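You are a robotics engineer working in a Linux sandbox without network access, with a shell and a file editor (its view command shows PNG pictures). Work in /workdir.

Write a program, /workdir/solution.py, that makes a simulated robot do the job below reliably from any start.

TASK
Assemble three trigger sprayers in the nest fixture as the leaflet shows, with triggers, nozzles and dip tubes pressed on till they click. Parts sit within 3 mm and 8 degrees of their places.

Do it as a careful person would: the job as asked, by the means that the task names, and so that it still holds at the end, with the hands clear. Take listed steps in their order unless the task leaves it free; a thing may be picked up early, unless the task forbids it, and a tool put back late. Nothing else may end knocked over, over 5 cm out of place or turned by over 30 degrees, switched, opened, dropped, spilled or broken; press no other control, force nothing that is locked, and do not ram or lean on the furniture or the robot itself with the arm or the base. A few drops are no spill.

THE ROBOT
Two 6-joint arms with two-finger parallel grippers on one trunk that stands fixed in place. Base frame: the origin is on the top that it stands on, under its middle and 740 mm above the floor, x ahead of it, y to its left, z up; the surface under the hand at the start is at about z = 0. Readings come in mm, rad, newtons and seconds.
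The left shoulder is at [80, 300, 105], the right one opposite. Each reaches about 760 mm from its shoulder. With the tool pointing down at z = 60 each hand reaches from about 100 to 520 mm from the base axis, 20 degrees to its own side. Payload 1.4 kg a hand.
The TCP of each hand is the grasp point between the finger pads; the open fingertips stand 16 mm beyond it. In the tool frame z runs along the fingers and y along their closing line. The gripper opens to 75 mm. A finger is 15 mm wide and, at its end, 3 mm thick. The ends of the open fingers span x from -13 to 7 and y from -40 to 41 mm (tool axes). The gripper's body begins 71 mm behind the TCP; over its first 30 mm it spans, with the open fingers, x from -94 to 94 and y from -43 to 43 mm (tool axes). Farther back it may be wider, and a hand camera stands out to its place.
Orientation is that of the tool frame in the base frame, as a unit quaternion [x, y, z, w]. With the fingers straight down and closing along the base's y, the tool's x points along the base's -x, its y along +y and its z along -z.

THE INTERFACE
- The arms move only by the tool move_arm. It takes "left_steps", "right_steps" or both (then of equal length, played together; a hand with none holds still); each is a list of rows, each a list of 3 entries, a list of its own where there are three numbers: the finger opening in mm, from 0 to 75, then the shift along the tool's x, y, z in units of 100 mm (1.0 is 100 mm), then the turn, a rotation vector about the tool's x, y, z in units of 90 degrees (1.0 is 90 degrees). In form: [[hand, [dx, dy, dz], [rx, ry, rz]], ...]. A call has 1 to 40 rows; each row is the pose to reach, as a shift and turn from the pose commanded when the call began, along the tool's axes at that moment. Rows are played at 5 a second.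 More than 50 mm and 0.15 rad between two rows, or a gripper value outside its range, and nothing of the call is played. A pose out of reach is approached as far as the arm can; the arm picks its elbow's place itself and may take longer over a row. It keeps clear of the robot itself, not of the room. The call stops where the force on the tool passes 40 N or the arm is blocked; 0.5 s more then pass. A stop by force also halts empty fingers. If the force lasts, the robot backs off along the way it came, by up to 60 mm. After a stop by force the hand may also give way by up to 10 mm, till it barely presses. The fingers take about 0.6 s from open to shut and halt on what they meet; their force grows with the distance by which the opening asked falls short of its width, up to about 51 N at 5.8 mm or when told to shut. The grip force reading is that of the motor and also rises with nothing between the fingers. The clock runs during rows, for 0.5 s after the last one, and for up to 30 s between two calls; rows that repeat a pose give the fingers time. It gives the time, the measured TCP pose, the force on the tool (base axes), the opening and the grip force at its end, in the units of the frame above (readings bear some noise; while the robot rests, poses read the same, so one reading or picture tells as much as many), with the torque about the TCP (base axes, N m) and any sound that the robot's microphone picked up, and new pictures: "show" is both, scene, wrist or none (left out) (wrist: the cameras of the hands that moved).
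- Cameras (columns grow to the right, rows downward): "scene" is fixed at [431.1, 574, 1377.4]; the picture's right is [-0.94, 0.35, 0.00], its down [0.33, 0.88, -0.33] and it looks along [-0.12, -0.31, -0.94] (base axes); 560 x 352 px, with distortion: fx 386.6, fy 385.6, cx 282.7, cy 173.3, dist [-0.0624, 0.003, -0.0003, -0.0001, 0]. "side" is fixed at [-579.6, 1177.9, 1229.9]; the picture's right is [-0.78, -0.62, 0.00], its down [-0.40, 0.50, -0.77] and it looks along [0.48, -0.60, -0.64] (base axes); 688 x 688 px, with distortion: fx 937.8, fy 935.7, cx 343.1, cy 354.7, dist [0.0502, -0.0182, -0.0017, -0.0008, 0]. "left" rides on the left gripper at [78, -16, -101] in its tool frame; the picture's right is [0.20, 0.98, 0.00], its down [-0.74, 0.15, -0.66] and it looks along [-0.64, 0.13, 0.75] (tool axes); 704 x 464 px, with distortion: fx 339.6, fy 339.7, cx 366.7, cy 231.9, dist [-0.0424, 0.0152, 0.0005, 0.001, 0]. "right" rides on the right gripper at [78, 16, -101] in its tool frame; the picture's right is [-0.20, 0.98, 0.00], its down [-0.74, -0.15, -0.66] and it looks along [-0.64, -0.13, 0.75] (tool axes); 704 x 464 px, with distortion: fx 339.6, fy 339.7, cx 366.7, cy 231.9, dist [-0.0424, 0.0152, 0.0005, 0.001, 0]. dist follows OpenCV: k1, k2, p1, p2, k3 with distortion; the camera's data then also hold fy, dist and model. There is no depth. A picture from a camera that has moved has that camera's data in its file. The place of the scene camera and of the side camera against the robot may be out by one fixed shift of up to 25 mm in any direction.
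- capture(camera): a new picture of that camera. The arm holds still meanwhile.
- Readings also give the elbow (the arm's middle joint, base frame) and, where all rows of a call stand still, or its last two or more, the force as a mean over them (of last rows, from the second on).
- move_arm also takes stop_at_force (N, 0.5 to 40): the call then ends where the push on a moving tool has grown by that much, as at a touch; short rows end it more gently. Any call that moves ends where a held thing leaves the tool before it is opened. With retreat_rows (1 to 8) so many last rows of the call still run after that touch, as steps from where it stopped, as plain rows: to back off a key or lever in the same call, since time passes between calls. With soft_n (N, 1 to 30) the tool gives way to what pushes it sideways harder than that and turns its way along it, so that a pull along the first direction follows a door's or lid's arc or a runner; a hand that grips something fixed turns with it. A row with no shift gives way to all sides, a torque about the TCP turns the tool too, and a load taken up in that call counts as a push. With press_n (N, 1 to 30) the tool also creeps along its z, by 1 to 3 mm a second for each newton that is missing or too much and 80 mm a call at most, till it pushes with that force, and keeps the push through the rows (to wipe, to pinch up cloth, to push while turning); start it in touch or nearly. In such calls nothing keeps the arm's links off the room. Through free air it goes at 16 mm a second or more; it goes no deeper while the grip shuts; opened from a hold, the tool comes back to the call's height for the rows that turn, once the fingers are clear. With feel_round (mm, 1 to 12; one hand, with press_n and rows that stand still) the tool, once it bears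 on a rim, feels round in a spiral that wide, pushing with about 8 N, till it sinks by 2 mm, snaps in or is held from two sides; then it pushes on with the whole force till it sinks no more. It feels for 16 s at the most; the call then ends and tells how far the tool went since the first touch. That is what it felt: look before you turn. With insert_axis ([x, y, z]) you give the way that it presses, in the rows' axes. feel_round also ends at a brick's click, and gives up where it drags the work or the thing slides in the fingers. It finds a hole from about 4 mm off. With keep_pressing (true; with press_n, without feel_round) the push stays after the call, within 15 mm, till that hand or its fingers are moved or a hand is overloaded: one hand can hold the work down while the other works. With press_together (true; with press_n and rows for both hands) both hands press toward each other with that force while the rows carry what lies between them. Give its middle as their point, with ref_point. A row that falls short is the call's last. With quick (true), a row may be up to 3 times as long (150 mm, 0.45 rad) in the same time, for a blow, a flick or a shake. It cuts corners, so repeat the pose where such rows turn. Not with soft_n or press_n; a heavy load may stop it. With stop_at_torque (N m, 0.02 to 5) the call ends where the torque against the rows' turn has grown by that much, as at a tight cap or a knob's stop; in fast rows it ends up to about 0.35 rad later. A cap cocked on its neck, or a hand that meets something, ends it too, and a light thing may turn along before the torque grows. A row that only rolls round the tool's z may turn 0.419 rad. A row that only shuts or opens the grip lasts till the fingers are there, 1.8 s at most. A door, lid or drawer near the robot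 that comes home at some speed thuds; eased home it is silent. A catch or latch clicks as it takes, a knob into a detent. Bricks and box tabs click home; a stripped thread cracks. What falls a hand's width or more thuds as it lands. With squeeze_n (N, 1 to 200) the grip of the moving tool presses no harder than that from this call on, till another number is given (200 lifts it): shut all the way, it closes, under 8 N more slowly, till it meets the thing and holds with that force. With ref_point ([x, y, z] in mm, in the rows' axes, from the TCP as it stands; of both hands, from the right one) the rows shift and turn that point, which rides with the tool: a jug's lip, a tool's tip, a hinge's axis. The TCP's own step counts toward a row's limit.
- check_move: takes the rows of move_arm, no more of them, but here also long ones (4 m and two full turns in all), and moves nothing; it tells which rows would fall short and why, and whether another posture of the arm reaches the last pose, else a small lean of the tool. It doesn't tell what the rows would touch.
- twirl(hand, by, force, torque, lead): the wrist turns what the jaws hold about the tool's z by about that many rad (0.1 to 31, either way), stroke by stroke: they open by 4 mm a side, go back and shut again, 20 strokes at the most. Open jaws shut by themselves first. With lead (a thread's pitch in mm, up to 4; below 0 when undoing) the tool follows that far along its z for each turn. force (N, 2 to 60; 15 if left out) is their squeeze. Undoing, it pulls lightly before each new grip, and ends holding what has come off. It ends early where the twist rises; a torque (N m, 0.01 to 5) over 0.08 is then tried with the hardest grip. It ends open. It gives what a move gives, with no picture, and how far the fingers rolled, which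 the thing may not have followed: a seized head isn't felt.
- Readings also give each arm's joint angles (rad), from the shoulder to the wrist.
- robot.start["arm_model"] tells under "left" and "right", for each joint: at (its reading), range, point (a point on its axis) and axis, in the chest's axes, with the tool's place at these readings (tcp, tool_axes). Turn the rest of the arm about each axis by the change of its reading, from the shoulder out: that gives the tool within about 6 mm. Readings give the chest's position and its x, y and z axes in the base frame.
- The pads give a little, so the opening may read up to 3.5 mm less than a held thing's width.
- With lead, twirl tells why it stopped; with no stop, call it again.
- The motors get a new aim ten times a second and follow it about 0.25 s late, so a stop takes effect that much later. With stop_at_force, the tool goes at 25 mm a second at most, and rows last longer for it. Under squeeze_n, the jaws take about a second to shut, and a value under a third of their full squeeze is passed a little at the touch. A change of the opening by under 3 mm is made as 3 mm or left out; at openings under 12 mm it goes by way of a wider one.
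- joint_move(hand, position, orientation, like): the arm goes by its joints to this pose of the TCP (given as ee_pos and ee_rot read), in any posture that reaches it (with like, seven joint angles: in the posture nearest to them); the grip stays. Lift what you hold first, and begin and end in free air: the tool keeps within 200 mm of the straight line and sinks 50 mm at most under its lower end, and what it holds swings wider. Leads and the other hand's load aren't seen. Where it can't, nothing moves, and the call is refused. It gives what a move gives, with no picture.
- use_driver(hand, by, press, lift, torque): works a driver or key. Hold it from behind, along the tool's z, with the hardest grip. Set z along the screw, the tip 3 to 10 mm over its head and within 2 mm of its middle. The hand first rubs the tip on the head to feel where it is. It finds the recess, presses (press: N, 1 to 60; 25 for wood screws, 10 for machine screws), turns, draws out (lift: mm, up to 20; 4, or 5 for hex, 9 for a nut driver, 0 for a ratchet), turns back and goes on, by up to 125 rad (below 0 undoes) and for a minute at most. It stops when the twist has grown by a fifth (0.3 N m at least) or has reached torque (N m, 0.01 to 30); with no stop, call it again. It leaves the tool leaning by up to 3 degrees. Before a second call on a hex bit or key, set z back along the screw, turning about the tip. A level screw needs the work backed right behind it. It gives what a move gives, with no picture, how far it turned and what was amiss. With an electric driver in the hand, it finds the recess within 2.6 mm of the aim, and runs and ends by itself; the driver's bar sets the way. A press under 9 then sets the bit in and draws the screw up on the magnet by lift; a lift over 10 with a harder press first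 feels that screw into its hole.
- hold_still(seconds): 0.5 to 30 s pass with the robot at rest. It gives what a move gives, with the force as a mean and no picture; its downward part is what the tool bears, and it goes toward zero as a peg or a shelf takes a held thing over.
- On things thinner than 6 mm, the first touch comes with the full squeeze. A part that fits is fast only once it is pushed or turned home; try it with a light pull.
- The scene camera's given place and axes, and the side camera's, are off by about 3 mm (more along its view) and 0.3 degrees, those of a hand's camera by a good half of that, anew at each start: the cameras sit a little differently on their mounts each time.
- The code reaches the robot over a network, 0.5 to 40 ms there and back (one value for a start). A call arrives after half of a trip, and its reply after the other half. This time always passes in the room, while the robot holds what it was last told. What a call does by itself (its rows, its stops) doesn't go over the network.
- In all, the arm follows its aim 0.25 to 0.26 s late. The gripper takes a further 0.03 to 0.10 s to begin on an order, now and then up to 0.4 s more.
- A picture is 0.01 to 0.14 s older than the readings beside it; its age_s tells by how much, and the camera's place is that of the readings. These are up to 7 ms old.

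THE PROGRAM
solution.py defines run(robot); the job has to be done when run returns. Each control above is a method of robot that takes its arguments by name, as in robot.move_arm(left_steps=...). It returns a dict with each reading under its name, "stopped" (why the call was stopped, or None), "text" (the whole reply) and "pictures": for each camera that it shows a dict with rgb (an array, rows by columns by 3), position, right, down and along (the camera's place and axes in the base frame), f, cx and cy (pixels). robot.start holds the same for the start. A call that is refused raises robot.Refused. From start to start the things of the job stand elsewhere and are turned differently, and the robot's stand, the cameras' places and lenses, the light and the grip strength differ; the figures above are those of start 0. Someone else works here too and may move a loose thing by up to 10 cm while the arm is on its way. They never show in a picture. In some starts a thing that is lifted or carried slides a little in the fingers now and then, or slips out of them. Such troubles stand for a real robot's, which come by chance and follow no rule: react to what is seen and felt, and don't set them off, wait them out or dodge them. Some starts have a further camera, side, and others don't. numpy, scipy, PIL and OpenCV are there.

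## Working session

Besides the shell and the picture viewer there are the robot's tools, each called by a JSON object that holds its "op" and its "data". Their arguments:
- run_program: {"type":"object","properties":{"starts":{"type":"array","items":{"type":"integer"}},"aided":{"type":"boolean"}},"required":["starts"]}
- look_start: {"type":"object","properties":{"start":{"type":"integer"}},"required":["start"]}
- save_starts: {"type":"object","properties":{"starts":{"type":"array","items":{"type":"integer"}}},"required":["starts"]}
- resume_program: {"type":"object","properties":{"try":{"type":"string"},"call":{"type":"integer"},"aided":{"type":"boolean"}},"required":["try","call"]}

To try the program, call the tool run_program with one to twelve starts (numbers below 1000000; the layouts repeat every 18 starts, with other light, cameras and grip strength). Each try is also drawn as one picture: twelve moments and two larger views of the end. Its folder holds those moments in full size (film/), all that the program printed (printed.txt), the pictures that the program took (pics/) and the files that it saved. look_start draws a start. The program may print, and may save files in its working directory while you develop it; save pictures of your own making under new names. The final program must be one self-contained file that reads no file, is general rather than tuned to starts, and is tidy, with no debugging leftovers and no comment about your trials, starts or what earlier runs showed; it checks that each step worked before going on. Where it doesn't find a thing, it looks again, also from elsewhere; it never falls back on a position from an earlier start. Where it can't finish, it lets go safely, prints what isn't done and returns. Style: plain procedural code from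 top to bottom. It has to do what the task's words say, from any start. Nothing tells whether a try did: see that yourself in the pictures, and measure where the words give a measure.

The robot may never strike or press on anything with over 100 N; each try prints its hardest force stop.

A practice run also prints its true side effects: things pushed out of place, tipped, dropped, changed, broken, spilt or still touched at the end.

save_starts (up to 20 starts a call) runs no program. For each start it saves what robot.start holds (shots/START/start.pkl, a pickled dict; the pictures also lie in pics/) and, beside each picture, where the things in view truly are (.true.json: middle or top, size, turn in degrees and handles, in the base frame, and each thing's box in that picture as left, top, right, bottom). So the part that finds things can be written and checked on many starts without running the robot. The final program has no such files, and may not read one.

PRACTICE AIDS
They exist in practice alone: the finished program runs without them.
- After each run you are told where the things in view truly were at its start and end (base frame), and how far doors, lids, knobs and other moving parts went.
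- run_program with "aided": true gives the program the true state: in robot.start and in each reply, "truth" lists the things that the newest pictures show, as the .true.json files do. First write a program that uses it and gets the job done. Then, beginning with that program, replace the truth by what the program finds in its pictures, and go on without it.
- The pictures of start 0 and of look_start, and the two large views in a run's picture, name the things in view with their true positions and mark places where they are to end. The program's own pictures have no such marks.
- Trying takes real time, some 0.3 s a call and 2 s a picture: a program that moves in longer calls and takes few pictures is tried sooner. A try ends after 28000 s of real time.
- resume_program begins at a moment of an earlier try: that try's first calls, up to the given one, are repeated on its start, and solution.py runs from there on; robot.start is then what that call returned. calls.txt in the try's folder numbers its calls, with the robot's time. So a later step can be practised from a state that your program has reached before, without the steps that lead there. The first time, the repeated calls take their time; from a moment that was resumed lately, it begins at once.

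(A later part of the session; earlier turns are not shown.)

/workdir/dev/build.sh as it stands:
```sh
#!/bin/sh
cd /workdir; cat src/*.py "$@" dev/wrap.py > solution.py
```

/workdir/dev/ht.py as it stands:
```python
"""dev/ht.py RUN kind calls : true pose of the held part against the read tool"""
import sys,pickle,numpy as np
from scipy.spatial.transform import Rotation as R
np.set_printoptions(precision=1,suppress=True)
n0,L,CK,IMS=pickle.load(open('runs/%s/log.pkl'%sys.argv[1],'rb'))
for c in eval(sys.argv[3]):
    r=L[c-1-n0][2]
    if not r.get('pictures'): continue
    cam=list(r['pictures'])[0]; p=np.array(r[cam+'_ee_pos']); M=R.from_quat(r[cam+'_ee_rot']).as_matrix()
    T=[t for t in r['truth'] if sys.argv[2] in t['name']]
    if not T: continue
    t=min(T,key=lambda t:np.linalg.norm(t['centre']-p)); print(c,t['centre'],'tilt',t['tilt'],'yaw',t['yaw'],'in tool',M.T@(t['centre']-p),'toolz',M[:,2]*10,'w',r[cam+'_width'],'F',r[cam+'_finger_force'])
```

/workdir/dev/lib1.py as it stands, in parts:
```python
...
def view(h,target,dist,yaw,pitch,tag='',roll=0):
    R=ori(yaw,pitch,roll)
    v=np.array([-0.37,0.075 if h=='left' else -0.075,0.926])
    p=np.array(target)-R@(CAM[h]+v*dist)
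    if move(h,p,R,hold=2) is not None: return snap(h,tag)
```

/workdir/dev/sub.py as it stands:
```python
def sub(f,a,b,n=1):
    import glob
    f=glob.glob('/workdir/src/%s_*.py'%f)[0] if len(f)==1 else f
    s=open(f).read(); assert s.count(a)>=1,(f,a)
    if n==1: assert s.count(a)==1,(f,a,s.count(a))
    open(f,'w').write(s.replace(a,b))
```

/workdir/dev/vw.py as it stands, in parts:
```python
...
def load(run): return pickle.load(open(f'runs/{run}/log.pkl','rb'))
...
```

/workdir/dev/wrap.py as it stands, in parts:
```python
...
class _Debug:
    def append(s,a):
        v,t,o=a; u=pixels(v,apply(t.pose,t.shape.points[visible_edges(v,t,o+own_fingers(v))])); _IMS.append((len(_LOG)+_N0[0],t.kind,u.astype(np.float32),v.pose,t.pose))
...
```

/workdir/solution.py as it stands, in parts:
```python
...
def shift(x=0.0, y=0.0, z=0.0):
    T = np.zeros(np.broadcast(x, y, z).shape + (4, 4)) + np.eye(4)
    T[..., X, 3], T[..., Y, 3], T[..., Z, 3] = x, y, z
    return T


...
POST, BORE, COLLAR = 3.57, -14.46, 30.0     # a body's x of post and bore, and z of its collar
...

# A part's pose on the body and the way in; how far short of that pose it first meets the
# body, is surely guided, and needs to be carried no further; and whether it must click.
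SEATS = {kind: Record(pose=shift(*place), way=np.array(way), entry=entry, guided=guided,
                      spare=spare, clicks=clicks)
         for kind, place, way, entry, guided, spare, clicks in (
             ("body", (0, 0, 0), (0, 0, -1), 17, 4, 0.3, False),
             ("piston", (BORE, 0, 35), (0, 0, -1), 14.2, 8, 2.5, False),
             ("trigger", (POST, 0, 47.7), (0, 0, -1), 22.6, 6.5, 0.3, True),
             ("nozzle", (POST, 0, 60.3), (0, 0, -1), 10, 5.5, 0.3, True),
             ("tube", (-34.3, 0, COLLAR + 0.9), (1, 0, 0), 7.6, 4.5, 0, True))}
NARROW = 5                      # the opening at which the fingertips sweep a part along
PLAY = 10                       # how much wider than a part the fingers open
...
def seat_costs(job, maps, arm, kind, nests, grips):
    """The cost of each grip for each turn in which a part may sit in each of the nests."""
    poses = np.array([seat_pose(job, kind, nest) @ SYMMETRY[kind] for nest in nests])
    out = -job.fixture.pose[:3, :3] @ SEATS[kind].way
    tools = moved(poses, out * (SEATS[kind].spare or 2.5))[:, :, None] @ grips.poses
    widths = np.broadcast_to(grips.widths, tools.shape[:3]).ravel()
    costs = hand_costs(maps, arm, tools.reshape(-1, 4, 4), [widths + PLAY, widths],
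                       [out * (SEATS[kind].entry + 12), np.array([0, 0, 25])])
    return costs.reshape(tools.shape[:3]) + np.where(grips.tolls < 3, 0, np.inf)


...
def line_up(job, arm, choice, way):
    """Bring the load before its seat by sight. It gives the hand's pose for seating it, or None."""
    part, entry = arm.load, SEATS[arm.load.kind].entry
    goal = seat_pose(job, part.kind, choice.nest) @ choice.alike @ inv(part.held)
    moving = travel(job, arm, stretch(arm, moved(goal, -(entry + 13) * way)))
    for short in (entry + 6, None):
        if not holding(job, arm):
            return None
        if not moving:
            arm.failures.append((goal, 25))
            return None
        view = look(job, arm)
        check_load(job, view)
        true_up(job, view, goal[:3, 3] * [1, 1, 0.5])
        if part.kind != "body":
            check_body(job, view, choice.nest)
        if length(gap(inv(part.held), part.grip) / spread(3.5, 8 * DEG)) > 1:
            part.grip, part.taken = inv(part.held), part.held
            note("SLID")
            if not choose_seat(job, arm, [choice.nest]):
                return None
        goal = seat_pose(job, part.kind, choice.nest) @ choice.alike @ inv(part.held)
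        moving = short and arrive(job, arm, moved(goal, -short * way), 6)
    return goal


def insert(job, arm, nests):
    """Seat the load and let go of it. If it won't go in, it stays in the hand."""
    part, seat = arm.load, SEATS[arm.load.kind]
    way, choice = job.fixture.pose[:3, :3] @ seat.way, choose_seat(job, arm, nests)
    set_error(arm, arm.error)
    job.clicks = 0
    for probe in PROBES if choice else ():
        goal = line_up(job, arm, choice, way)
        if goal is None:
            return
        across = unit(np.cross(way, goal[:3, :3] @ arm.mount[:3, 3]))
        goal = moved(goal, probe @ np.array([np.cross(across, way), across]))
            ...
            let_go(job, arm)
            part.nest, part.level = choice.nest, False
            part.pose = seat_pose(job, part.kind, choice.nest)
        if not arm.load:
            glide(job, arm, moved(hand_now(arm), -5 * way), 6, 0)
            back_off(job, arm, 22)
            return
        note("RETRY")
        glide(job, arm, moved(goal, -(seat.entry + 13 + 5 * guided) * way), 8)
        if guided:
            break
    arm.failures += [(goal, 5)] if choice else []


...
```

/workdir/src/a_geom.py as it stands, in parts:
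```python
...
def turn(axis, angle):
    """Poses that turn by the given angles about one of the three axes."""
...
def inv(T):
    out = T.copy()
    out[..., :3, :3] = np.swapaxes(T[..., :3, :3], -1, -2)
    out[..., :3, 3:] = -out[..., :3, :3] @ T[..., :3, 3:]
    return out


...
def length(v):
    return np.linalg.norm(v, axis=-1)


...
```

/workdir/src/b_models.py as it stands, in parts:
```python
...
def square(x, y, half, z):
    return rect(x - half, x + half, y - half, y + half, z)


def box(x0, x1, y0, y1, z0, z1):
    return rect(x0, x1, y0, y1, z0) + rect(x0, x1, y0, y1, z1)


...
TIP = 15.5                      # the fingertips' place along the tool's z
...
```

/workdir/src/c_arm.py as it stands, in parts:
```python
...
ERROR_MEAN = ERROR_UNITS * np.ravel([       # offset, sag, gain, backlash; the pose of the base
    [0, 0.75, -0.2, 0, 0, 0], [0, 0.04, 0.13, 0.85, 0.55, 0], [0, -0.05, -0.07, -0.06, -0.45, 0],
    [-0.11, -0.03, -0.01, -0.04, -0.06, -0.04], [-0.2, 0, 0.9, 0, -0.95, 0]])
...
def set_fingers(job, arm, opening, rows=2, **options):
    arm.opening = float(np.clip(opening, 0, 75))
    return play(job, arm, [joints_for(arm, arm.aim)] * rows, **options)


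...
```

```bash
cd /workdir; grep -E '^(11[7-9]|12[01]|18[6-9]) ' runs/030_start171/notes.txt | cut -c1-200; grep -n -A22 'def fixture_shape' src/b_models.py; sed -n 155,172p src/b_models.py; python3 dev/ht.py 030_start171 body "range(116,121)"; cat src/c_arm.py
```

```text
117 miss 30 [1.2 2.3 0.3] [ -2.4   2.3  -0.4 -10.8   0.6  -0.4] [ 0.4  0.4 -1.3]
117 travel left 937 3
118 miss 624 [ 7.4 -1.1  4.7] [  0.6 -12.9  -2.8 -26.3   5.   14.1] [-2.3  0.5  5.5]
119 refine body 0.63 429.97 [ 0.4 -0.   0.2  0.  -0.8 -0. ]
119 held body 0.63 [-0.5 -0.  -0.1 -0.  -0.8  0. ]
119 refine fixture 0.84 613.36 [-2.   0.  -1.2  0.1  0.3 -0.2]
120 miss 33 [ 6.2 -0.3  8.7] [ -0.  -10.6 -21.9  -0.6   4.7   4.4] [-1.5 -0.9 22.9]
120 PUT ASIDE
120 travel left 5286 3
121 miss 593 [-2.2 -0.7  0. ] [-2.8  4.1 -3.1  8.2  9.7  7.4] [ 0.7  1.4 -0.1]
186 miss 30 [0.9 2.1 1.4] [ 3.  -1.1 -3.1 -5.5  1.6  1.7] [-0.6  0.4 -1. ]
186 travel left 1444 3
187 miss 709 [ 7.5 -0.2  5.1] [ -2.5  -3.3 -23.5  -9.8   5.2  -5.2] [-1.3  1.5  5.8]
188 refine body 0.65 445.36 [ 0.   0.1  0.1  0.1 -0.2  0. ]
188 held body 0.65 [-0.   0.1 -0.1 -0.1 -0.2 -0. ]
188 refine fixture 0.81 961.92 [-2.6  1.  -0.7 -0.   0.3  0. ]
189 miss 30 [ 7.2 -1.  10.1] [ -1.6 -11.2 -31.8  -0.9   3.3  -3.1] [ 1.9  0.4 20. ]
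189 PUT ASIDE
189 travel left 3968 1
107:def fixture_shape():
108-    bolts = [ring(x, y, PLATE, 6, count=6) + ring(x, y, PLATE + 3.4, 6, count=6)
109-             for x in (-36.5, 36.5) for y in (-128, 128)]
110-    return shape([plate(48.55, 140.05, PLATE, 2.1)] + pockets(NEST_PITCH, PLATE) + bolts, step=3)
111-
112-
113-def lathe(axis, x, z, *steps):
114-    """A round solid from pairs of (place along the axis, radius)."""
115-    return sum((ring(x, 0, at, r) if axis == Z else ring(at, 0, z, r, X) for at, r in steps), [])
116-
117-
118-def body_tray_shape():
119-    return shape([plate(44.2, 102, 6, 1.5)], step=3, bulk=[
120-        box(*span, y - 24, y + 24, 6, top)
121-        for y in (-66, 0, 66) for span, top in (((-36, 26), 23.5), ((26, 38), 44.5))])
122-
123-
124-def rack_shape():
125-    return shape([plate(58, 75, 6, 1.2)] + [box(x - 2.8, x + 2.8, y - 7.8, y + 7.8, 6, 21.5)
126-                                            for x in (-34.8, 34.8) for y in (-48, 0, 48)], step=3)
127-
128-
129-def parts_tray_shape():
def body_shape():
    solids = [rect(-10.9, 16.3, -10, 10, 0) + rect(-11.9, 17.3, -13.5, 13.5, 4)
              + box(-18, 20.96, -13.5, 13.5, 7.5, 33.7),
              rect(-6.1, 20.96, -13.5, 13.5, 33.7) + rect(-5.2, 17.07, -11.57, 11.57, 46.9),
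              square(POST, 0, 4.95, 46.9) + square(POST, 0, 4.95, 58.3)
              + square(POST, 0, 3.56, 59.8),
              lathe(Z, POST, 0, (59.8, 3.6), (68.3, 3.6), (70.25, 2.55)),
              lathe(Z, BORE, 0, (33.7, 7.22), (49.15, 7.22)),
              lathe(X, 0, COLLAR, (-41.9, 14.0), (-41.1, 15.42), (-25.35, 15.42))]
    return shape(solids, [(ring(BORE, 0, 49.15, 5.02), (0, 0, 1), 1),
                          (ring(-41.9, 0, COLLAR, 3.6, X), (-1, 0, 0), 1)],
                 bulk=[box(-25.35, -18, -5.5, 5.5, 23, 35)])


def piston_shape():
    return shape([lathe(Z, 0, 0, (0, 3.3), (1.6, 4.9), (19.2, 4.9), (20, 4.15))],
                 [(ring(0, 0, 20.3, 2, count=12), (0, 0, 1), 1)], 1.0)

116 [221.0, 508.0, 33.0] tilt 27 yaw 2.0 in tool [ 2.3  2.1 -0.5] toolz [-0.1  5.2 -8.6] w 27.0 F 51.3
119 [429.0, 234.0, 87.0] tilt 4 yaw -89.0 in tool [ 4.1 -0.3 -1. ] toolz [ 1.2 -0.3 -9.9] w 27.0 F 50.9
# ---------------------------------------------------------------- the arms

UPPER_ARM, FOREARM, WRIST, ELBOW_BEND = 264.0, 252.24, 73.9, 0.24017
JOINT_MIN = np.array([-2.583, -1.536, 0.445, -1.536, 0.035, -2.059])    # the elbow is kept bent
JOINT_MAX = np.array([2.583, 2.059, 3.054, 1.536, 3.107, 2.059])
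FRICTION = np.array([0.7, 3.0, 3.2, 8.5, 8.5, 10.0]) * 1e-3     # rad by which a joint trails
STIFFNESS = np.array([250, 300, 350, 17, 15, 10]) * 1e3         # N mm per rad
DRIFT = np.diag(spread(0.04, 5e-5) ** 2)                        # of the commanded pose, each move
CREEP = 5                                                       # mm a row, where a touch may come


def links(arm, q):
    """Frames of the six joints and of the tool."""
    q = np.moveaxis(np.asarray(q, float), -1, 0)
    s = arm.side
    steps = (shift(60, 300 * s, 104.9) @ turn(Z, -s * q[0]),
             shift(20) @ turn(Y, q[1]),
             shift(z=UPPER_ARM) @ turn(Y, q[2] - ELBOW_BEND),
             shift(z=FOREARM) @ turn(Y, q[3] + ELBOW_BEND),
             shift(z=WRIST) @ turn(X, -s * (q[4] - np.pi / 2)),
             turn(Z, -s * q[5]),
             shift(44, 0, 166.4))
    frames = [steps[0]]
    for step in steps[1:]:
        frames.append(frames[-1] @ step)
    return frames


def tool_at(arm, q):
    return links(arm, q)[-1]


def joints_for(arm, T):
    """Joint angles for tool poses; beyond the elbow's limit where the arm is too short."""
    s = arm.side
    wrist = (shift(-60, -300 * s, -104.9) @ T @ shift(-44, 0, -166.4))[..., :3, 3]
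    swing = np.arctan2(wrist[..., Y], wrist[..., X])
    M = turn(Z, -swing) @ T
    dip = np.arctan2(M[..., X, Z], M[..., Z, Z]) % (2 * np.pi)
    out = np.hypot(wrist[..., X], wrist[..., Y]) - 20 - WRIST * np.sin(dip)
    up = wrist[..., Z] - WRIST * np.cos(dip)
    fold = (out ** 2 + up ** 2 - UPPER_ARM ** 2 - FOREARM ** 2) / (2 * UPPER_ARM * FOREARM)
    elbow = np.arccos(np.clip(fold, -1, 1))
    lean = np.arctan2(out, up) - np.arctan2(FOREARM * np.sin(elbow),
                                            UPPER_ARM + FOREARM * np.cos(elbow))
    return np.stack([-s * swing, lean, elbow + ELBOW_BEND, dip - lean - elbow - ELBOW_BEND,
                     np.pi / 2 + s * np.arcsin(np.clip(M[..., Y, Z], -1, 1)),
                     -s * np.arctan2(M[..., Y, X], M[..., Y, Y])], -1)


def leeway(arm, q):
    """How far the joints stay from their limits, both truly and as they are read."""
    both = np.array([q, q - arm.error[:6]])
    return np.minimum(both - JOINT_MIN, JOINT_MAX - both).min((0, -1))


def jacobian(arm, q, point=None):
    frames = links(arm, q)
    point = frames[-1][:3, 3] if point is None else point
    s = arm.side
    axes = np.array([sign * F[:3, k] for F, k, sign
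                     in zip(frames, (Z, Y, Y, Y, X, Z), (-s, 1, 1, 1, -s, -s))])
    return np.vstack([np.cross(axes, point - np.array(frames[:6])[:, :3, 3]).T, axes.T])


def error_terms(arm, q, way):
    """How the true joint angles depart from those read: offsets, sag, gain and backlash."""
    frames = links(arm, q)
    weight = -0.013 * jacobian(arm, q, (frames[5] @ shift(z=15))[:3, 3])[Z]
    weight[:3] -= 0.010 * jacobian(arm, q, (frames[2] + frames[3])[:3, 3] / 2)[Z, :3]
    weight[:2] -= 0.006 * jacobian(arm, q, frames[2][:3, 3])[Z, :2]
    weight[3:] = -0.007 * jacobian(arm, q, (frames[5] @ shift(z=60))[:3, 3])[Z, 3:]
    return np.hstack([np.eye(6), np.diag(weight - [0, 8, 5, 0, 0, 0]),
                      np.diag(q - [0, 0.3, 1.6, 1.0, 1.57, 0]), np.diag(way), np.zeros((6, 6))])


ERROR_UNITS = np.concatenate([np.full(24, DEG), spread(1, DEG)])
ERROR_MEAN = ERROR_UNITS * np.ravel([       # offset, sag, gain, backlash; the pose of the base
    [0, 0.75, -0.2, 0, 0, 0], [0, 0.04, 0.13, 0.85, 0.55, 0], [0, -0.05, -0.07, -0.06, -0.45, 0],
    [-0.11, -0.03, -0.01, -0.04, -0.06, -0.04], [-0.2, 0, 0.9, 0, -0.95, 0]])
ERROR_SPREAD = ERROR_UNITS * np.ravel([
    [0.5, 0.4, 0.5, 2.5, 2.5, 3.5], [0.01, 0.03, 0.04, 0.2, 0.15, 0.01], [0.1] * 6,
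    [0.02] * 6, [1.0, 1.0, 0.7, 0.3, 0.4, 0.01]])


def base_pose(arm, error):
    """Where the arm truly stands, given that its readings are zeroed on the first pose."""
    tip = tool_at(arm, arm.first + error @ arm.first_terms.T)[..., :3, 3]
    return (nudge(shift(*tool_at(arm, arm.first)[:3, 3]), error[..., -6:])
            @ shift(*np.moveaxis(-tip, -1, 0)))


def set_error(arm, error):
    arm.error, arm.base = error, base_pose(arm, error)


def true_joints(arm):
    return arm.q + error_terms(arm, arm.q, arm.way) @ arm.error


def read_joints(arm, true, way):
    """The readings at which the joints truly stand at the given angles."""
    return true - error_terms(arm, true - arm.error[:6], way) @ arm.error


def hand_at(arm, true):
    return arm.base @ tool_at(arm, true)


def reach(arm, T):
    """True joint angles for true tool poses."""
    return joints_for(arm, inv(arm.base) @ T)


def stretch(arm, T):
    """True joint angles for a pose, leaning it outward about the fingertips if the arm is short."""
    tips = T @ shift(z=TIP)
    axis = unit(np.cross(tips[:3, 3] - [60, 300 * arm.side, 0], [0, 0, 1]))
    leans = np.outer(np.arange(0, 10, 0.25) * DEG, [0, 0, 0, *axis])
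    q = reach(arm, nudge(tips, leans) @ shift(z=-TIP))
    return q[np.minimum(leeway(arm, q), 0.03).argmax()]


def hand_now(arm):
    return hand_at(arm, true_joints(arm))


def reported_pose(reply, name):
    T = shift(*reply[name + "_ee_pos"])
    T[:3, :3] = Rotation.from_quat(reply[name + "_ee_rot"]).as_matrix()
    return T


def take_readings(arm, reply):
    """Merge the joint and pose readings, which are each a little noisy."""
    q = np.delete(np.array(reply[arm.name + "_joint angles"], float), 2)
    noise = spread(0.15, 0.0008)
    J = jacobian(arm, q) / noise[:, None]
    miss = gap(reported_pose(reply, arm.name), tool_at(arm, q)) / noise
    arm.q = q + np.linalg.solve(J.T @ J + np.eye(6) / 0.0007 ** 2, J.T @ miss)
    arm.width = float(reply[arm.name + "_width"])
    arm.force = np.array(reply.get(arm.name + "_mean force", reply[arm.name + "_wrist_force"]))


def new_arm(name, side, start):
    arm = Record(name=name, side=side, way=np.zeros(6), doubt=DRIFT, opening=75.0, parked=False,
                 load=None, failures=[])
    take_readings(arm, start)
    arm.aim = tool_at(arm, arm.q)
    arm.mount = inv(arm.aim) @ camera_pose(start["pictures"][name])
    arm.first, arm.first_terms = arm.q, error_terms(arm, arm.q, arm.way)
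    set_error(arm, ERROR_MEAN)
    return arm


def posture(arm, swing, out, up, lean, roll=0):
    """Joint angles for a hand swung outward, leaning away and rolled by so many degrees."""
    q = joints_for(arm, shift(60 + out, 300 * arm.side, up) @ turn(Y, np.pi - lean * DEG))
    return q + np.array([-swing, 0, 0, 0, 0, roll]) * DEG


def lever(T):
    """What a small shift and a small turn about the base's origin do to a pose."""
    H = np.eye(6)
    H[:3, 3:] = np.cross(np.eye(3), T[:3, 3]).T
    return H


def guess_aim(arm, rows):
    """A stop resets the commanded pose to about where the hand is, or where it left the rows."""
    arm.aim = tool_at(arm, arm.q)
    line = [nudge(A, gap(B, A) * u) for A, B in zip(rows, rows[1:]) for u in np.linspace(0, 1, 25)]
    misses = [length(gap(T, arm.aim) / spread(6, 0.04)) for T in line]
    arm.aim = [arm.aim, *line][np.argmin([1, *misses])]
    unsure = np.linalg.solve(lever(arm.aim), np.diag(spread(4, 0.02)))
    arm.doubt = unsure @ unsure.T


def correct_aim(arm, miss):
    """Track the commanded pose, which a stop leaves in doubt, by how free moves miss their ends."""
    H = lever(arm.aim)
    weight = np.linalg.inv(H @ arm.doubt @ H.T + np.diag(spread(1, 0.005) ** 2))
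    surprise = max(1, miss @ weight @ miss / 12)
    gain = arm.doubt @ H.T @ weight / surprise
    arm.aim = nudge(arm.aim, H @ gain @ miss)
    arm.doubt = arm.doubt - gain @ H @ arm.doubt + DRIFT
    if surprise > 2 and length(arm.force) < 5:
        arm.doubt += 0.02 * np.outer(*[np.linalg.solve(H, miss)] * 2)


def play(job, arm, aims, **options):
    """Command a run of joint angles, one a row. False if the robot cut it short."""
    poses = tool_at(arm, np.clip(aims, JOINT_MIN + 0.004, JOINT_MAX - 0.004))
    rows = []
    for before, after in zip([arm.aim, *poses], poses):
        step = gap(after, before)
        parts = int(max(length(step[:3]) / 49, length(step[3:]) / 0.147)) + 1
        rows += [nudge(before, step * (k + 1) / parts) for k in range(parts)]
    for first in range(0, len(rows), 40):
        chunk = rows[first:first + 40]
        steps = [gap(inv(arm.aim) @ T, np.eye(4)) for T in chunk]
        try:
            job.reply = job.robot.move_arm(**options, **{arm.name + "_steps": [
                [float(arm.opening), (s[:3] / 100).tolist(), (s[3:] / (90 * DEG)).tolist()]
                for s in steps]})
        except job.robot.Refused:
            note("STOP refused")
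            return False
        before = arm.q
        take_readings(arm, job.reply)
        arm.way = np.clip(arm.way + (arm.q - before) / 0.002, -1, 1)
        heard = job.reply["text"].partition("heard:")[2]
        job.clicks += heard.count("snap") + heard.count("click") - heard.count("pop")
        if job.reply["stopped"] or "out of reach" in job.reply["text"]:
            for each in job.arms if job.reply["stopped"] else [arm]:
                guess_aim(each, [arm.aim, *chunk] if each is arm else [])
            return False
        arm.aim = chunk[-1]
    return True


def follow(job, arm, route, pace=40.0, rest=1):
    """Move through true joint angles at up to pace mm a row, leading each joint by its friction."""
    aims, at, way = [joints_for(arm, arm.aim)], arm.q, arm.way
    for before, after in zip([true_joints(arm), *route], route):
        way = np.where(np.abs(after - before) > 0.0015, np.sign(after - before), way)
        goal = read_joints(arm, after, way)
        aims += list(np.linspace(at, goal, 9) + np.clip(1.5 * (goal - at), -FRICTION, FRICTION))
        at = goal
    poses = tool_at(arm, aims)
    steps = gap(poses[1:], poses[:-1])
    gone = np.cumsum([0, *np.maximum(length(steps[:, :3]), 320 * length(steps[:, 3:])) + 1e-6])
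    count = int(gone[-1] / pace) + 2
    speed = np.minimum(1, np.minimum(np.arange(count), np.arange(count)[::-1]) * 0.5 + 0.5)
    marks = np.concatenate([np.cumsum(speed) / speed.sum(), np.ones(rest)]) * gone[-1]
    if not play(job, arm, np.transpose([np.interp(marks, gone, a) for a in np.transpose(aims)])):
        miss = gap(tool_at(arm, arm.q), tool_at(arm, at)) / spread(5, 0.04)
        return not job.reply["stopped"] and length(miss) < 1
    note("miss", round(gone[-1]), gap(tool_at(arm, arm.q), tool_at(arm, at))[:3], (arm.q - at) * 1e3, arm.force)
    if rest and pace > CREEP:
        correct_aim(arm, gap(tool_at(arm, arm.q), tool_at(arm, at)))
    return True


def set_fingers(job, arm, opening, rows=2, **options):
    arm.opening = float(np.clip(opening, 0, 75))
    return play(job, arm, [joints_for(arm, arm.aim)] * rows, **options)


def glide(job, arm, T, pace=15.0, rest=1):
    """Move the hand to a pose in a straight line."""
    now = hand_now(arm)
    step = gap(T, now)
    shares = np.linspace(0, 1, int(length(step[:3]) / 12) + 2)[1:]
    route = np.array([stretch(arm, nudge(now, share * step)) for share in shares])
    return leeway(arm, route).min() > -0.05 and follow(job, arm, route, pace, rest)


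def arrive(job, arm, T, pace):
    """Glide to a pose. False unless the hand gets there, without coming down on something."""
    if not glide(job, arm, T, pace):
        return False
    miss = gap(hand_now(arm), T)[:3]
    return length(miss) < 7 and (miss[Z] < 2.5 or arm.force[Z] < 7)
```

```bash
cd /workdir; awk '$1>=40 && $1<=260' runs/030_start171/notes.txt | grep -E 'travel|miss [0-9]{3}|STOP|DROP|FORGET|FED|PUT' | cut -c1-130 | awk '/travel/{t=$3" "$4" "$5; next}{print $0, t}' | head -70; grep -n -A14 'def pockets' src/b_models.py
```

```text
42 miss 595 [-0.8  1.2 -0.5] [ 2.3  0.4  0.7  1.  -3.7  5.3] [1.5 0.3 1.1] right 206 1
44 miss 928 [ 1.1 -1.   0.9] [ 1.8  1.5 -5.9  0.1  7.7 -0.9] [-1.9 -0.1 -1. ] right 279 1
46 miss 540 [-0.4  0.1 -1. ] [-1.7  2.4  1.3  0.5 -1.6  1. ] [ 1.2  0.6 -0.9] right 260 1
48 miss 483 [ 0.1 -0.   0.2] [ 1.9  2.3 -2.8  2.6  2.3  1.2] [ 1.  -0.2  1.5] right 315 1
49 miss 170 [ 0.2 -0.4  0.5] [ 1.4  1.5 -4.1  4.9  0.5  0.5] [ 0.  -0.8  0.3] left 369 1
61 DROPPED body [422.2 323.8 104.4] left 457 3
62 FORGET body [419.2 321.9   0. ] 1.00 left 457 3
63 miss 630 [-0.1 -0.1  0.3] [-1.9 -2.3  1.4 -1.6 -4.7  0.5] [-1.8 -1.  -1.1] left 326 1
65 miss 287 [-0.3  0.3  0.6] [-0.1 -0.7 -1.3  2.2  1.3 -1.8] [-1.8  0.  -1.6] left 55 1
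67 miss 730 [ 0.  -1.3  0.2] [ 0.4 -0.7  1.9 -3.2 -6.9 -1.7] [-3.   0.6 -1.5] left 263 1
69 miss 267 [-0.1  0.1 -0.9] [ 2.3  1.4  1.  -0.1  6.9  6.9] [-0.2  0.  -0.4] left 263 1
71 miss 395 [ 1.2 -1.5  5.4] [ -1.3  -6.3 -10.3   0.4  -7.1  -1.9] [ 0.4 -0.1  0.8] left 367 1
73 miss 405 [-3.6  2.4 -1.3] [-7.6 -2.4  6.9  2.1  6.7 -4.1] [0.6 0.  0.5] left 320 1
75 miss 1069 [ 3.3 -0.6  1.4] [ -2.8   6.1 -14.9  -0.2  -5.8   1.1] [-2.9  0.4 -0.9] left 372 1
77 miss 624 [-0.   0.8  0.5] [-0.2 -4.4  3.5 -2.8  3.1 -9.2] [-0.3  0.1  0.8] left 374 1
79 miss 667 [-2.8  2.4 -1.1] [-10.    1.    2.8  -0.3  -0.7   3.3] [-0.5 -2.2 -1.2] left 527 1
81 miss 804 [-1.3  0.4  1.5] [  0.3 -11.1  10.7 -10.2  -5.3 -12.8] [-1.5  2.6 -1.1] left 633 1
83 miss 533 [1.7 3.6 0. ] [ -3.1  14.2 -22.1  14.1  11.7   7.5] [-2.5  0.4 -0.8] left 428 1
85 miss 533 [-2.8  2.7  0.5] [-6.7  4.6 -8.3 -3.9  1.8 -9.2] [0.1 0.1 0.3] left 429 1
88 miss 1792 [-1.7 -1.6  0.3] [ 2.8 -2.9  1.6  0.5 -7.6  6.2] [0.3 0.3 0.6] left 844 1
90 miss 565 [-1.7 -0.5  0.5] [ -1.4 -10.   15.1  -6.4  -2.5   7.1] [-3.4 -3.2 -1.3] left 643 3
92 miss 399 [-1.5 -3.3  0. ] [  0.  -14.1  19.   -4.3   1.7   1.3] [1.2 2.4 1.3] left 527 1
94 miss 539 [ 1.   0.4 -0.3] [ 4.1  5.1 -3.1  0.5  2.   3.4] [0.7 0.9 0.7] left 399 1
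95 miss 1155 [-0.  -1.8  1.3] [-3.2 -7.9  6.5  1.7 -8.4 -3.5] [ 0.1 -3.5 -2.1] right 1324 1
97 miss 567 [ 2.3 -2.8  1.7] [-1.7  4.2 -9.8  1.7 15.1 -1.1] [3.2 0.9 0.7] right 651 1
99 miss 401 [-0.3 -0.1  1.4] [ -2.5   3.1 -13.4  10.4  -9.8   7.8] [-2.6 -3.3 -1.6] right 532 1
101 miss 1199 [-1.9  0.6 -0.1] [ 5.  -1.1  1.2  4.3 16.8  5. ] [ 1.5 -0.6  0.6] right 1299 1
102 miss 324 [-0.3 -1.7  0.5] [-3.  -8.2  8.9 -3.6 -1.3 -0.3] [ 1.2 -2.7 -1. ] left 618 1
104 miss 1384 [-1.6  2.1  1.5] [ 2.  -5.7  2.9  5.9 -4.2  2.8] [-0.4  3.8 -1.6] left 1290 1
106 miss 1284 [-1.1 -1.7  0.2] [ 3.1 -4.8  4.6  3.4  2.   2.3] [1.3 0.2 0.4] left 1299 1
109 miss 120 [-0.1 -2.9 -0.1] [ 8.9  1.3 -3.5 15.9  4.2 10.9] [1.6 1.6 0.9] left 294 1
118 miss 624 [ 7.4 -1.1  4.7] [  0.6 -12.9  -2.8 -26.3   5.   14.1] [-2.3  0.5  5.5] left 937 3
120 PUT ASIDE left 937 3
121 miss 593 [-2.2 -0.7  0. ] [-2.8  4.1 -3.1  8.2  9.7  7.4] [ 0.7  1.4 -0.1] left 5286 3
130 FORGET body [109.3 519.1   0. ] 1.00 left 98 1
131 miss 587 [-1.  -0.6  1.1] [ 0.5 -6.2  3.2  0.2  5.2  1.7] [-1.8 -1.7 -0.8] left 596 1
133 miss 904 [ 0.2  1.  -0.8] [-0.2 -0.8  3.9 -7.7 -4.   3.5] [ 1.3 -1.6 -1.5] left 423 1
135 miss 791 [-2.7 -1.4 -1.2] [-1.3 -0.4  3.8  7.7  4.9 -5. ] [1.3 1.3 0.5] left 527 1
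137 miss 140 [-0.5  0.8  1.2] [-5.  -1.3 -2.1  1.6 -5.4 -6.7] [ 1.   0.4 -0.5] left 108 1
139 miss 405 [-2.9  1.  -1.4] [-5.1  0.9  3.5 -5.3  5.6  5.3] [-0.6 -3.  -1.7] left 315 1
141 miss 712 [ 0.8  0.2 -0.3] [ 2.3  1.1  0.5 -2.2  1.3  8. ] [0.3 0.6 1.8] left 514 1
142 miss 1155 [-1.  -0.1 -0.8] [ -1.7  -1.2   4.   -2.8 -10.5  -1.2] [ 0.5 -3.4 -1. ] right 1327 1
144 miss 310 [-0.4 -3.8 -2.2] [-1.5 -4.9 11.1  6.6  0.5  7.3] [-1.4 -4.4 -0.9] right 567 3
146 miss 1313 [-2.3 -1.1 -0.3] [-8.6 -1.3  2.  -2.2  2.4 -5.5] [ 0.3 -2.2  1.5] right 1394 1
147 miss 933 [ 0.1 -0.5  0.7] [-2.7 -1.9  0.5  0.9 -4.7 -4.4] [ 2.6 -2.5 -1.1] left 724 1
149 miss 802 [-0.7 -1.3 -2.2] [ 3.6 -0.5  9.1 -5.   1.3 -0.2] [-1.8 -0.2 -0.9] left 631 1
151 miss 401 [-0.1  1.9  0.8] [ -5.7  -7.8   8.6  -3.9  -5.2 -13.6] [-1.6  1.6 -1.4] left 317 1
153 miss 763 [-1.3 -2.6 -1.6] [ 5.  -7.9 15.2 -2.3 14.3  8.9] [ 0.4 -0.7 -0.2] left 684 1
155 miss 509 [-1.4 -0.3  2.9] [ -5.4   1.4 -13.8   8.8  -5.    0.2] [-0.1  0.   0.6] left 482 1
157 miss 805 [ 3.4  1.1 -0.3] [-1.3  7.5 -8.4 -5.9  0.  -3.2] [-2.   0.2 -1.7] left 637 1
159 miss 531 [-2.7  0.5 -2.4] [ 3.5 -4.5 14.4 -6.7 -6.2 -1.3] [-0.5  1.8 -0.9] left 425 1
161 miss 793 [-0.7 -0.4  1. ] [ 5.9  1.2 -3.8  4.7 14.4 14.8] [0.4 0.8 1.4] left 636 1
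163 miss 1457 [ 1.  -1.4 -0.7] [ 0.6 -8.7 14.8 -8.6 -1.1 -5. ] [ 0.  -0.1 -0.9] left 528 1
165 miss 820 [-0.8  0.5 -1.4] [-1.  -0.4  5.9 -5.3  4.4  0.6] [0.3 2.  1.3] left 610 1
166 miss 1156 [-2.2  1.3 -0. ] [  2.    9.  -12.7   7.2  -8.7   2.1] [ 0.5 -2.2 -0.8] right 1146 1
168 miss 353 [ 1.9  0.8 -0.2] [  0.2  10.7 -16.3   4.5   5.7   3.6] [-3.  -2.6 -1.2] right 541 1
170 miss 210 [-1.3 -0.2  0.4] [  3.6  -0.7  -0.6   5.6   1.4 -11.8] [0.5 2.4 0.8] right 396 1
172 miss 905 [ 2.8  1.9 -2.4] [ 7.6  8.4 -2.5 -9.3  7.7  5. ] [ 1.4  0.8 -0.8] right 422 1
174 miss 429 [1.8 0.3 0.6] [ 7.5 -0.4 -2.1 -0.6  0.6  5.3] [0.9 0.1 0. ] right 676 1
187 miss 709 [ 7.5 -0.2  5.1] [ -2.5  -3.3 -23.5  -9.8   5.2  -5.2] [-1.3  1.5  5.8] left 1444 3
189 PUT ASIDE left 1444 3
190 miss 401 [ 1.3  0.3 -0.4] [-3.9 -0.3  1.9 -2.6 -0.6 -5. ] [ 1.  -2.2  0.4] left 3968 1
198 miss 119 [0.3 1.  0.4] [-0.7  1.1 -2.9  6.4  2.6  0.8] [ 1.1 -1.5  0.4] left 241 1
210 miss 386 [3.3 1.4 0.7] [-7.1  2.3 -6.2 -2.9 -1.7 -5. ] [-3.1  2.  -1.4] left 672 1
220 FED body (0, 0) 1.38 [0.3 0.3 1.3] left 672 1
226 miss 179 [ 0.4 -0.1 -0.6] [ 0.6  7.1 -4.7  2.7  0.4 -4.5] [0.8 0.  1. ] left 429 1
238 DROPPED body [274.3 205.8  61.9] left 346 1
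244 miss 1066 [-1.2 -0.6  0.2] [  1.3   4.4  -5.1   6.1  -5.8 -12.8] [ 0.3  1.2 -1.1] left 369 3
258 STOP stopped in row 5 (left hand): the held thing left the tool; the commanded pose is now the measured one ['stopped in row 5 left 431 3
258 DROPPED body [331.2 179.2  96.8] left 431 3
90:def pockets(pitch, floor):
91-    solids = []
92-    for y in (-pitch, 0, pitch):
93-        near, far = y - 21.55, y + 21.55
94-        solids += [box(-34.4, -15.8, near, far, floor, floor + 14),
95-                   box(27.2, 36, near, far, floor, floor + 33.7)
96-                   + rect(30.2, 36, near, far, floor + 37.7)]
97-        solids += [box(-15.8, 27.2, y + s * 14.63, y + s * 21.55, floor, floor + 14.8)
98-                   + rect(-15.8, 27.2, y + s * 16.6, y + s * 21.55, floor + 16.8) for s in (-1, 1)]
99-    return solids
100-
101-
102-def plate(x, y, top, bevel):
103-    return (box(-x, x, -y, y, bevel, top - bevel)
104-            + box(bevel - x, x - bevel, bevel - y, y - bevel, 0, top))
```

```bash
cd /workdir; cat > dev/p.py <<'E'
from sub import *
sub('i','''# A part's pose on the body and the way in; how far short of that pose it first meets the
# body, is surely guided, and needs to be carried no further; and whether it must click.
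SEATS = {kind: Record(pose=shift(*place), way=np.array(way), entry=entry, guided=guided,
                      spare=spare, clicks=clicks)
         for kind, place, way, entry, guided, spare, clicks in (
             ("body", (0, 0, 0), (0, 0, -1), 17, 4, 0.3, False),
             ("piston", (BORE, 0, 35), (0, 0, -1), 14.2, 8, 2.5, False),
             ("trigger", (POST, 0, 47.7), (0, 0, -1), 22.6, 6.5, 0.3, True),
             ("nozzle", (POST, 0, 60.3), (0, 0, -1), 10, 5.5, 0.3, True),
             ("tube", (-34.3, 0, COLLAR + 0.9), (1, 0, 0), 7.6, 4.5, 0, True))}
''','''# In the leaflet's order: a part's pose on the body and the way in; how far short of that pose
# it is clear of everything, first meets its seat, is surely guided, and needs to be carried
# no further; and whether it must click.
SEATS = {kind: Record(pose=shift(*place), way=np.array(way), clear=clear, entry=entry,
                      guided=guided, spare=spare, clicks=clicks)
         for kind, place, way, clear, entry, guided, spare, clicks in (
             ("body", (0, 0, 0), (0, 0, -1), 40, 17, 4, 0.3, False),
             ("piston", (BORE, 0, 35), (0, 0, -1), 27.2, 14.2, 8, 2.5, False),
             ("trigger", (POST, 0, 47.7), (0, 0, -1), 35.6, 22.6, 6.5, 0.3, True),
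             ("nozzle", (POST, 0, 60.3), (0, 0, -1), 23, 10, 5.5, 0.3, True),
             ("tube", (-34.3, 0, COLLAR + 0.9), (1, 0, 0), 20.6, 7.6, 4.5, 0, True))}
''')
sub('i','out * (SEATS[kind].entry + 12)','out * SEATS[kind].clear')
sub('j','''    part, entry = arm.load, SEATS[arm.load.kind].entry
''','''    part, seat = arm.load, SEATS[arm.load.kind]
''')
sub('j','-(entry + 13) * way','-seat.clear * way')
sub('j','(entry + 6, None)','(seat.entry + 6, None)')
sub('j','-(seat.entry + 13 + 5 * guided)','-(seat.clear + 5 * guided)')
E
cd dev && python3 p.py && cd .. && python3 dev/final.py && awk 'length>100{print FNR": "$0}' solution.py; sed -n 1,30p solution.py
```

```text
2386 lines; too long: [224, 277, 569, 816, 1061, 1209, 1234, 1642, 1757, 2300]
unused [] twice set()
224:                    box(7.5, 16.5, y - 4.5, y + 4.5, 8, 17), box(-68.6, -51.4, y - 8.6, y + 8.6, 8, 12),
277:                  [(ring(0, 0, 15.7, 2.96), (0, 0, 1), -1), (square(0, 0, 4.8, 0), (0, 0, -1), 1)], 1.0)
569:                   cleared=False, firm=np.diag(spread(mm, rad) ** -2.0), by_colour="finger" not in kind)
816:                 terms.append((slot[id(arm)], np.eye(count), (arm.error - ERROR_MEAN) / ERROR_SPREAD))
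1061:         set_fingers(job, arm, opening, 1)   # the robot guards its body by the opening it starts with
1209:         plain = np.maximum(view.colours["solid"] / np.float32(255) - view.colours["violet"] / 128, 0)
1234:         weights = weights * np.minimum(1, 0.6 + length(sides - sides[k])) * (np.arange(len(views)) != k)
1642:             grips.append((inv(part.pose) @ tips @ shift(0, (low + high) / 2, -TIP), high - low, toll))
1757:     return (shift(*np.transpose(spots))[:, None] @ turn(Z, np.arange(16) * np.pi / 8)).reshape(-1, 4, 4)
2300:     """A plan for moving away a loose part that the bodies would cover or shut in, if there is one."""
"""Assemble three trigger sprayers in the nest fixture.

The hand cameras find the fixture, the trays and the loose parts by fitting edge
models to their pictures; the same fits calibrate the arms. Each part is then
picked, turned or passed on by way of the table where need be, lined up with its
seat by sight, pressed home and checked. Lengths are in mm, angles in rad, and a
pose is a 4 x 4 matrix.
"""
from types import SimpleNamespace as Record

import cv2
import numpy as np
from scipy.spatial import ConvexHull
from scipy.spatial.transform import Rotation

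DEG = np.pi / 180
X, Y, Z = 0, 1, 2


# ---------------------------------------------------------------- poses

def turn(axis, angle):
    """Poses that turn by the given angles about one of the three axes."""
    angle = np.asarray(angle, float)
    i, j = (axis + 1) % 3, (axis + 2) % 3
    T = np.zeros(angle.shape + (4, 4)) + np.eye(4)
    T[..., i, i] = T[..., j, j] = np.cos(angle)
    T[..., j, i] = np.sin(angle)
    T[..., i, j] = -np.sin(angle)
    return T
```

```bash
cd /workdir; for n in 224 277 569 816; do sed -n "$((n-3)),$((n+2))p" solution.py; echo ----; done; cat dev/wrap.py; cat dev/sub.py
```

```text
    solids = [plate(85, 100, 8, 1.7)]
    for y in (-62, 0, 62):
        solids += [lathe(Z, 60, 0, (8, 2.9), (12, 2.9)) + np.array([0, y, 0]),
                   box(7.5, 16.5, y - 4.5, y + 4.5, 8, 17), box(-68.6, -51.4, y - 8.6, y + 8.6, 8, 12),
                   box(-8.3, -5.7, y - 5.7, y + 5.7, 8, 16.3)]
    return shape(solids, step=3)
----

def nozzle_shape():
    return shape([square(0, 0, 8.5, 0) + square(0, 0, 8.5, 13.14) + square(0, 0, 6.6, 15.63)],
                 [(ring(0, 0, 15.7, 2.96), (0, 0, 1), -1), (square(0, 0, 4.8, 0), (0, 0, -1), 1)], 1.0)


----
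def new_thing(kind, pose, mm=10.0, rad=0.2):
    """A thing's pose is fitted about its home, to which it is held as firmly as told."""
    return Record(kind=kind, shape=SHAPES[kind], pose=pose, home=pose, nest=None, level=False,
                  cleared=False, firm=np.diag(spread(mm, rad) ** -2.0), by_colour="finger" not in kind)


----
        for scale in (scope / 2, scope / 3, scope / 4):
            terms, slopes = [], {}
            for arm in arms:
                terms.append((slot[id(arm)], np.eye(count), (arm.error - ERROR_MEAN) / ERROR_SPREAD))
                own = [view for view in views if view.arm is arm]
                trials = arm.error + 0.01 * ERROR_SPREAD * np.eye(count + 1, count, -1)
----

# ---- development wrapper
import pickle as _pickle, time as _time, traceback as _tb, zlib as _zlib, base64 as _b64
_LOG=[]; _NOTES=[]; _CK={}; _N0=[0]; _IMS=[]; _RESUME=None
def _plain(r,drop=()): return {k:v for k,v in vars(r).items() if k not in drop}
def note(*a):
    if a[0]=='checkpoint':
        j=a[1]; _CK[len(_LOG)+_N0[0]]=_zlib.compress(_pickle.dumps(dict(arms=[{**_plain(x,('sample',)),'sample':_plain(x.sample,('arm','rgb','gx','gy','colours'))} for x in j.arms],
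            furniture=[_plain(t,('shape',)) for t in j.furniture],parts=[_plain(t,('shape',)) for t in j.parts],table=j.table))); a=a[:1]
    _NOTES.append('%d %s'%(len(_LOG)+_N0[0],' '.join(np.array2string(x,precision=1,suppress_small=True,max_line_width=300) if isinstance(x,np.ndarray) else '%.2f'%x if isinstance(x,float) else str(x) for x in a)))
class _Debug:
    def append(s,a):
        v,t,o=a; u=pixels(v,apply(t.pose,t.shape.points[visible_edges(v,t,o+own_fingers(v))])); _IMS.append((len(_LOG)+_N0[0],t.kind,u.astype(np.float32),v.pose,t.pose))
class _Proxy:
    def __init__(s,r): s._r=r; s.start=r.start; s.Refused=r.Refused
    def __getattr__(s,n):
        def f(**k):
            r=getattr(s._r,n)(**k); _LOG.append((n,k,{**r,'pictures':{c:{x:y for x,y in p.items() if x!='rgb'} for c,p in (r.get('pictures') or {}).items()}}))
            odd=[l for l in r['text'].split('\n') if not l.startswith(('left_','right_','chest','t:','taken','left joints','right joints','stops so far'))]
            if r.get('stopped') or odd: note('STOP' if r.get('stopped') else 'REPLY',r.get('stopped'),odd)
            return r
        return f
_run=run; _survey=survey
def survey(job):
    job.debug=_Debug()
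    if not _RESUME: return _survey(job)
    c=_pickle.loads(_zlib.decompress(_b64.b64decode(_RESUME[1]))); _N0[0]=_RESUME[0]
    job.arms=[Record(**{**a,'sample':Record(**a['sample'])}) for a in c['arms']]; job.table=c['table']
    job.furniture,job.parts=([Record(**{**vars(new_thing(t['kind'],t['pose'])),**t}) for t in c[k]] for k in('furniture','parts')); job.floor=height_map(job.furniture)
def _verdict(robot):
    dots=[n.split()[-1][:4] for a,n in zip(_NOTES,_NOTES[1:]) if ' result piston' in a and ' dot ' in n]
    if not robot.start.get('truth'): return 'seated dots %s'%dots
    T=robot.capture(camera='scene')['truth']; B=[t for t in T if 'body' in t['name']]; bad=[]
    P={}
    for n,k,r in _LOG:
        for t in r.get('truth') or []:
            if t['name']!='leaflet' and t['centre'][2]>42:
                for i,b in enumerate(B):
                    if abs(t['centre'][1]-b['centre'][1])<25 and -95<t['centre'][0]-b['centre'][0]<30: P[t['name'].split()[-1],i]=t
    for t in T:
        for i,b in enumerate(B):
            if t['name']!='leaflet' and abs(t['centre'][1]-b['centre'][1])<25 and -95<t['centre'][0]-b['centre'][0]<30 and t['centre'][2]>30: P[t['name'].split()[-1],i]=t
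    for i,b in enumerate(B):
        x=round((b['centre'][0]-21.5)/50)*50+21.5
        for k,dx,z,tilt in(('body',0,51,0),('piston',-4.5,61,0),('trigger',-1.5,76,0),('nozzle',13.5,84,0),('tube',-78,45,90)):
            t=P.get((k,i))
            if not t or length(np.array(t['centre'])-[x+dx,b['centre'][1],z])>2.3 or abs(t['tilt']-tilt)>4 or k not in('piston','tube') and abs((t['yaw']+90+45)%(90 if k=='nozzle' else 360)-45)>5: bad.append((k,t and (t['centre'],t['tilt'],t['yaw'])))
    return 'VERDICT %s %s'%('OK' if len(B)==3 and not bad else ('BAD',len(B),bad),dots)
def run(robot):
    t=_time.process_time()
    if _RESUME: globals()['new_arm']=lambda *a:None
    try: _run(_Proxy(robot))
    except Exception: _NOTES.append(_tb.format_exc()); print(_tb.format_exc()[-600:])
    try: print(_verdict(robot))
    except Exception: print(_tb.format_exc()[-300:])
    _pickle.dump((_N0[0],_LOG,_CK,_IMS),open('log.pkl','wb')); open('notes.txt','w').write('\n'.join(_NOTES)+'\n')
    print('calls',len(_LOG),'pics',sum(bool(r.get('pictures')) for n,k,r in _LOG),'cpu',round(_time.process_time()-t),*['%s:%s'%(k,','.join(n.split()[0] for n in _NOTES if k in n)) for k in ('DROPPED','SWEEP','FORGET','FAILED','RETRY','SLID','PUT ASIDE','MAKE ROOM','BODY OFF','FLIPPED','UPSIDE','WEDGED','REGRIP','out of reach','STOP') if any(k in n for n in _NOTES)])
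def sub(f,a,b,n=1):
    import glob
    f=glob.glob('/workdir/src/%s_*.py'%f)[0] if len(f)==1 else f
    s=open(f).read(); assert s.count(a)>=1,(f,a)
    if n==1: assert s.count(a)==1,(f,a,s.count(a))
    open(f,'w').write(s.replace(a,b))
```

```bash
cd /workdir; cat > dev/p.py <<'E'
from sub import *
sub('b','''8, 17), box(-68.6,''','''8, 17),
                   box(-68.6,''')
sub('b','''(0, 0, 1), -1), (square(0, 0, 4.8, 0)''','''(0, 0, 1), -1),
                  (square(0, 0, 4.8, 0)''')
sub('d','''** -2.0), by_colour="finger" not in kind)''','''** -2.0),
                  by_colour="finger" not in kind)''')
sub('d','''np.eye(count), (arm.error - ERROR_MEAN)''','''np.eye(count),
                              (arm.error - ERROR_MEAN)''')
sub('e','''        set_fingers(job, arm, opening, 1)   # the robot guards its body by the opening it starts with
''','''        set_fingers(job, arm, opening, 1)   # the robot avoids itself by a call's first opening
''')
sub('g','''        plain = np.maximum(view.colours["solid"] / np.float32(255) - view.colours["violet"] / 128, 0)
''','''        plain = (view.colours["solid"] / np.float32(255) - view.colours["violet"] / 128).clip(0)
''')
sub('g','''        weights = weights * np.minimum(1, 0.6 + length(sides - sides[k])) * (np.arange(len(views)) != k)
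''','''        weights *= np.minimum(1, 0.6 + length(sides - sides[k]))
        weights[k] = 0
''')
sub('i','''            grips.append((inv(part.pose) @ tips @ shift(0, (low + high) / 2, -TIP), high - low, toll))
''','''            grip = inv(part.pose) @ tips @ shift(0, (low + high) / 2, -TIP)
            grips.append((grip, high - low, toll))
''')
sub('i','''    return (shift(*np.transpose(spots))[:, None] @ turn(Z, np.arange(16) * np.pi / 8)).reshape(-1, 4, 4)
''','''    turns = turn(Z, np.arange(16) * np.pi / 8)
    return (shift(*np.transpose(spots))[:, None] @ turns).reshape(-1, 4, 4)
''')
sub('k','''"""A plan for moving away a loose part that the bodies would cover or shut in, if there is one."""''','''"""A plan for moving away a loose part that the bodies would cover or shut in, or None."""''')
E
cd dev && python3 p.py && cd .. && python3 dev/final.py && dev/build.sh
```

```text
2393 lines; too long: []
unused [] twice set()
```

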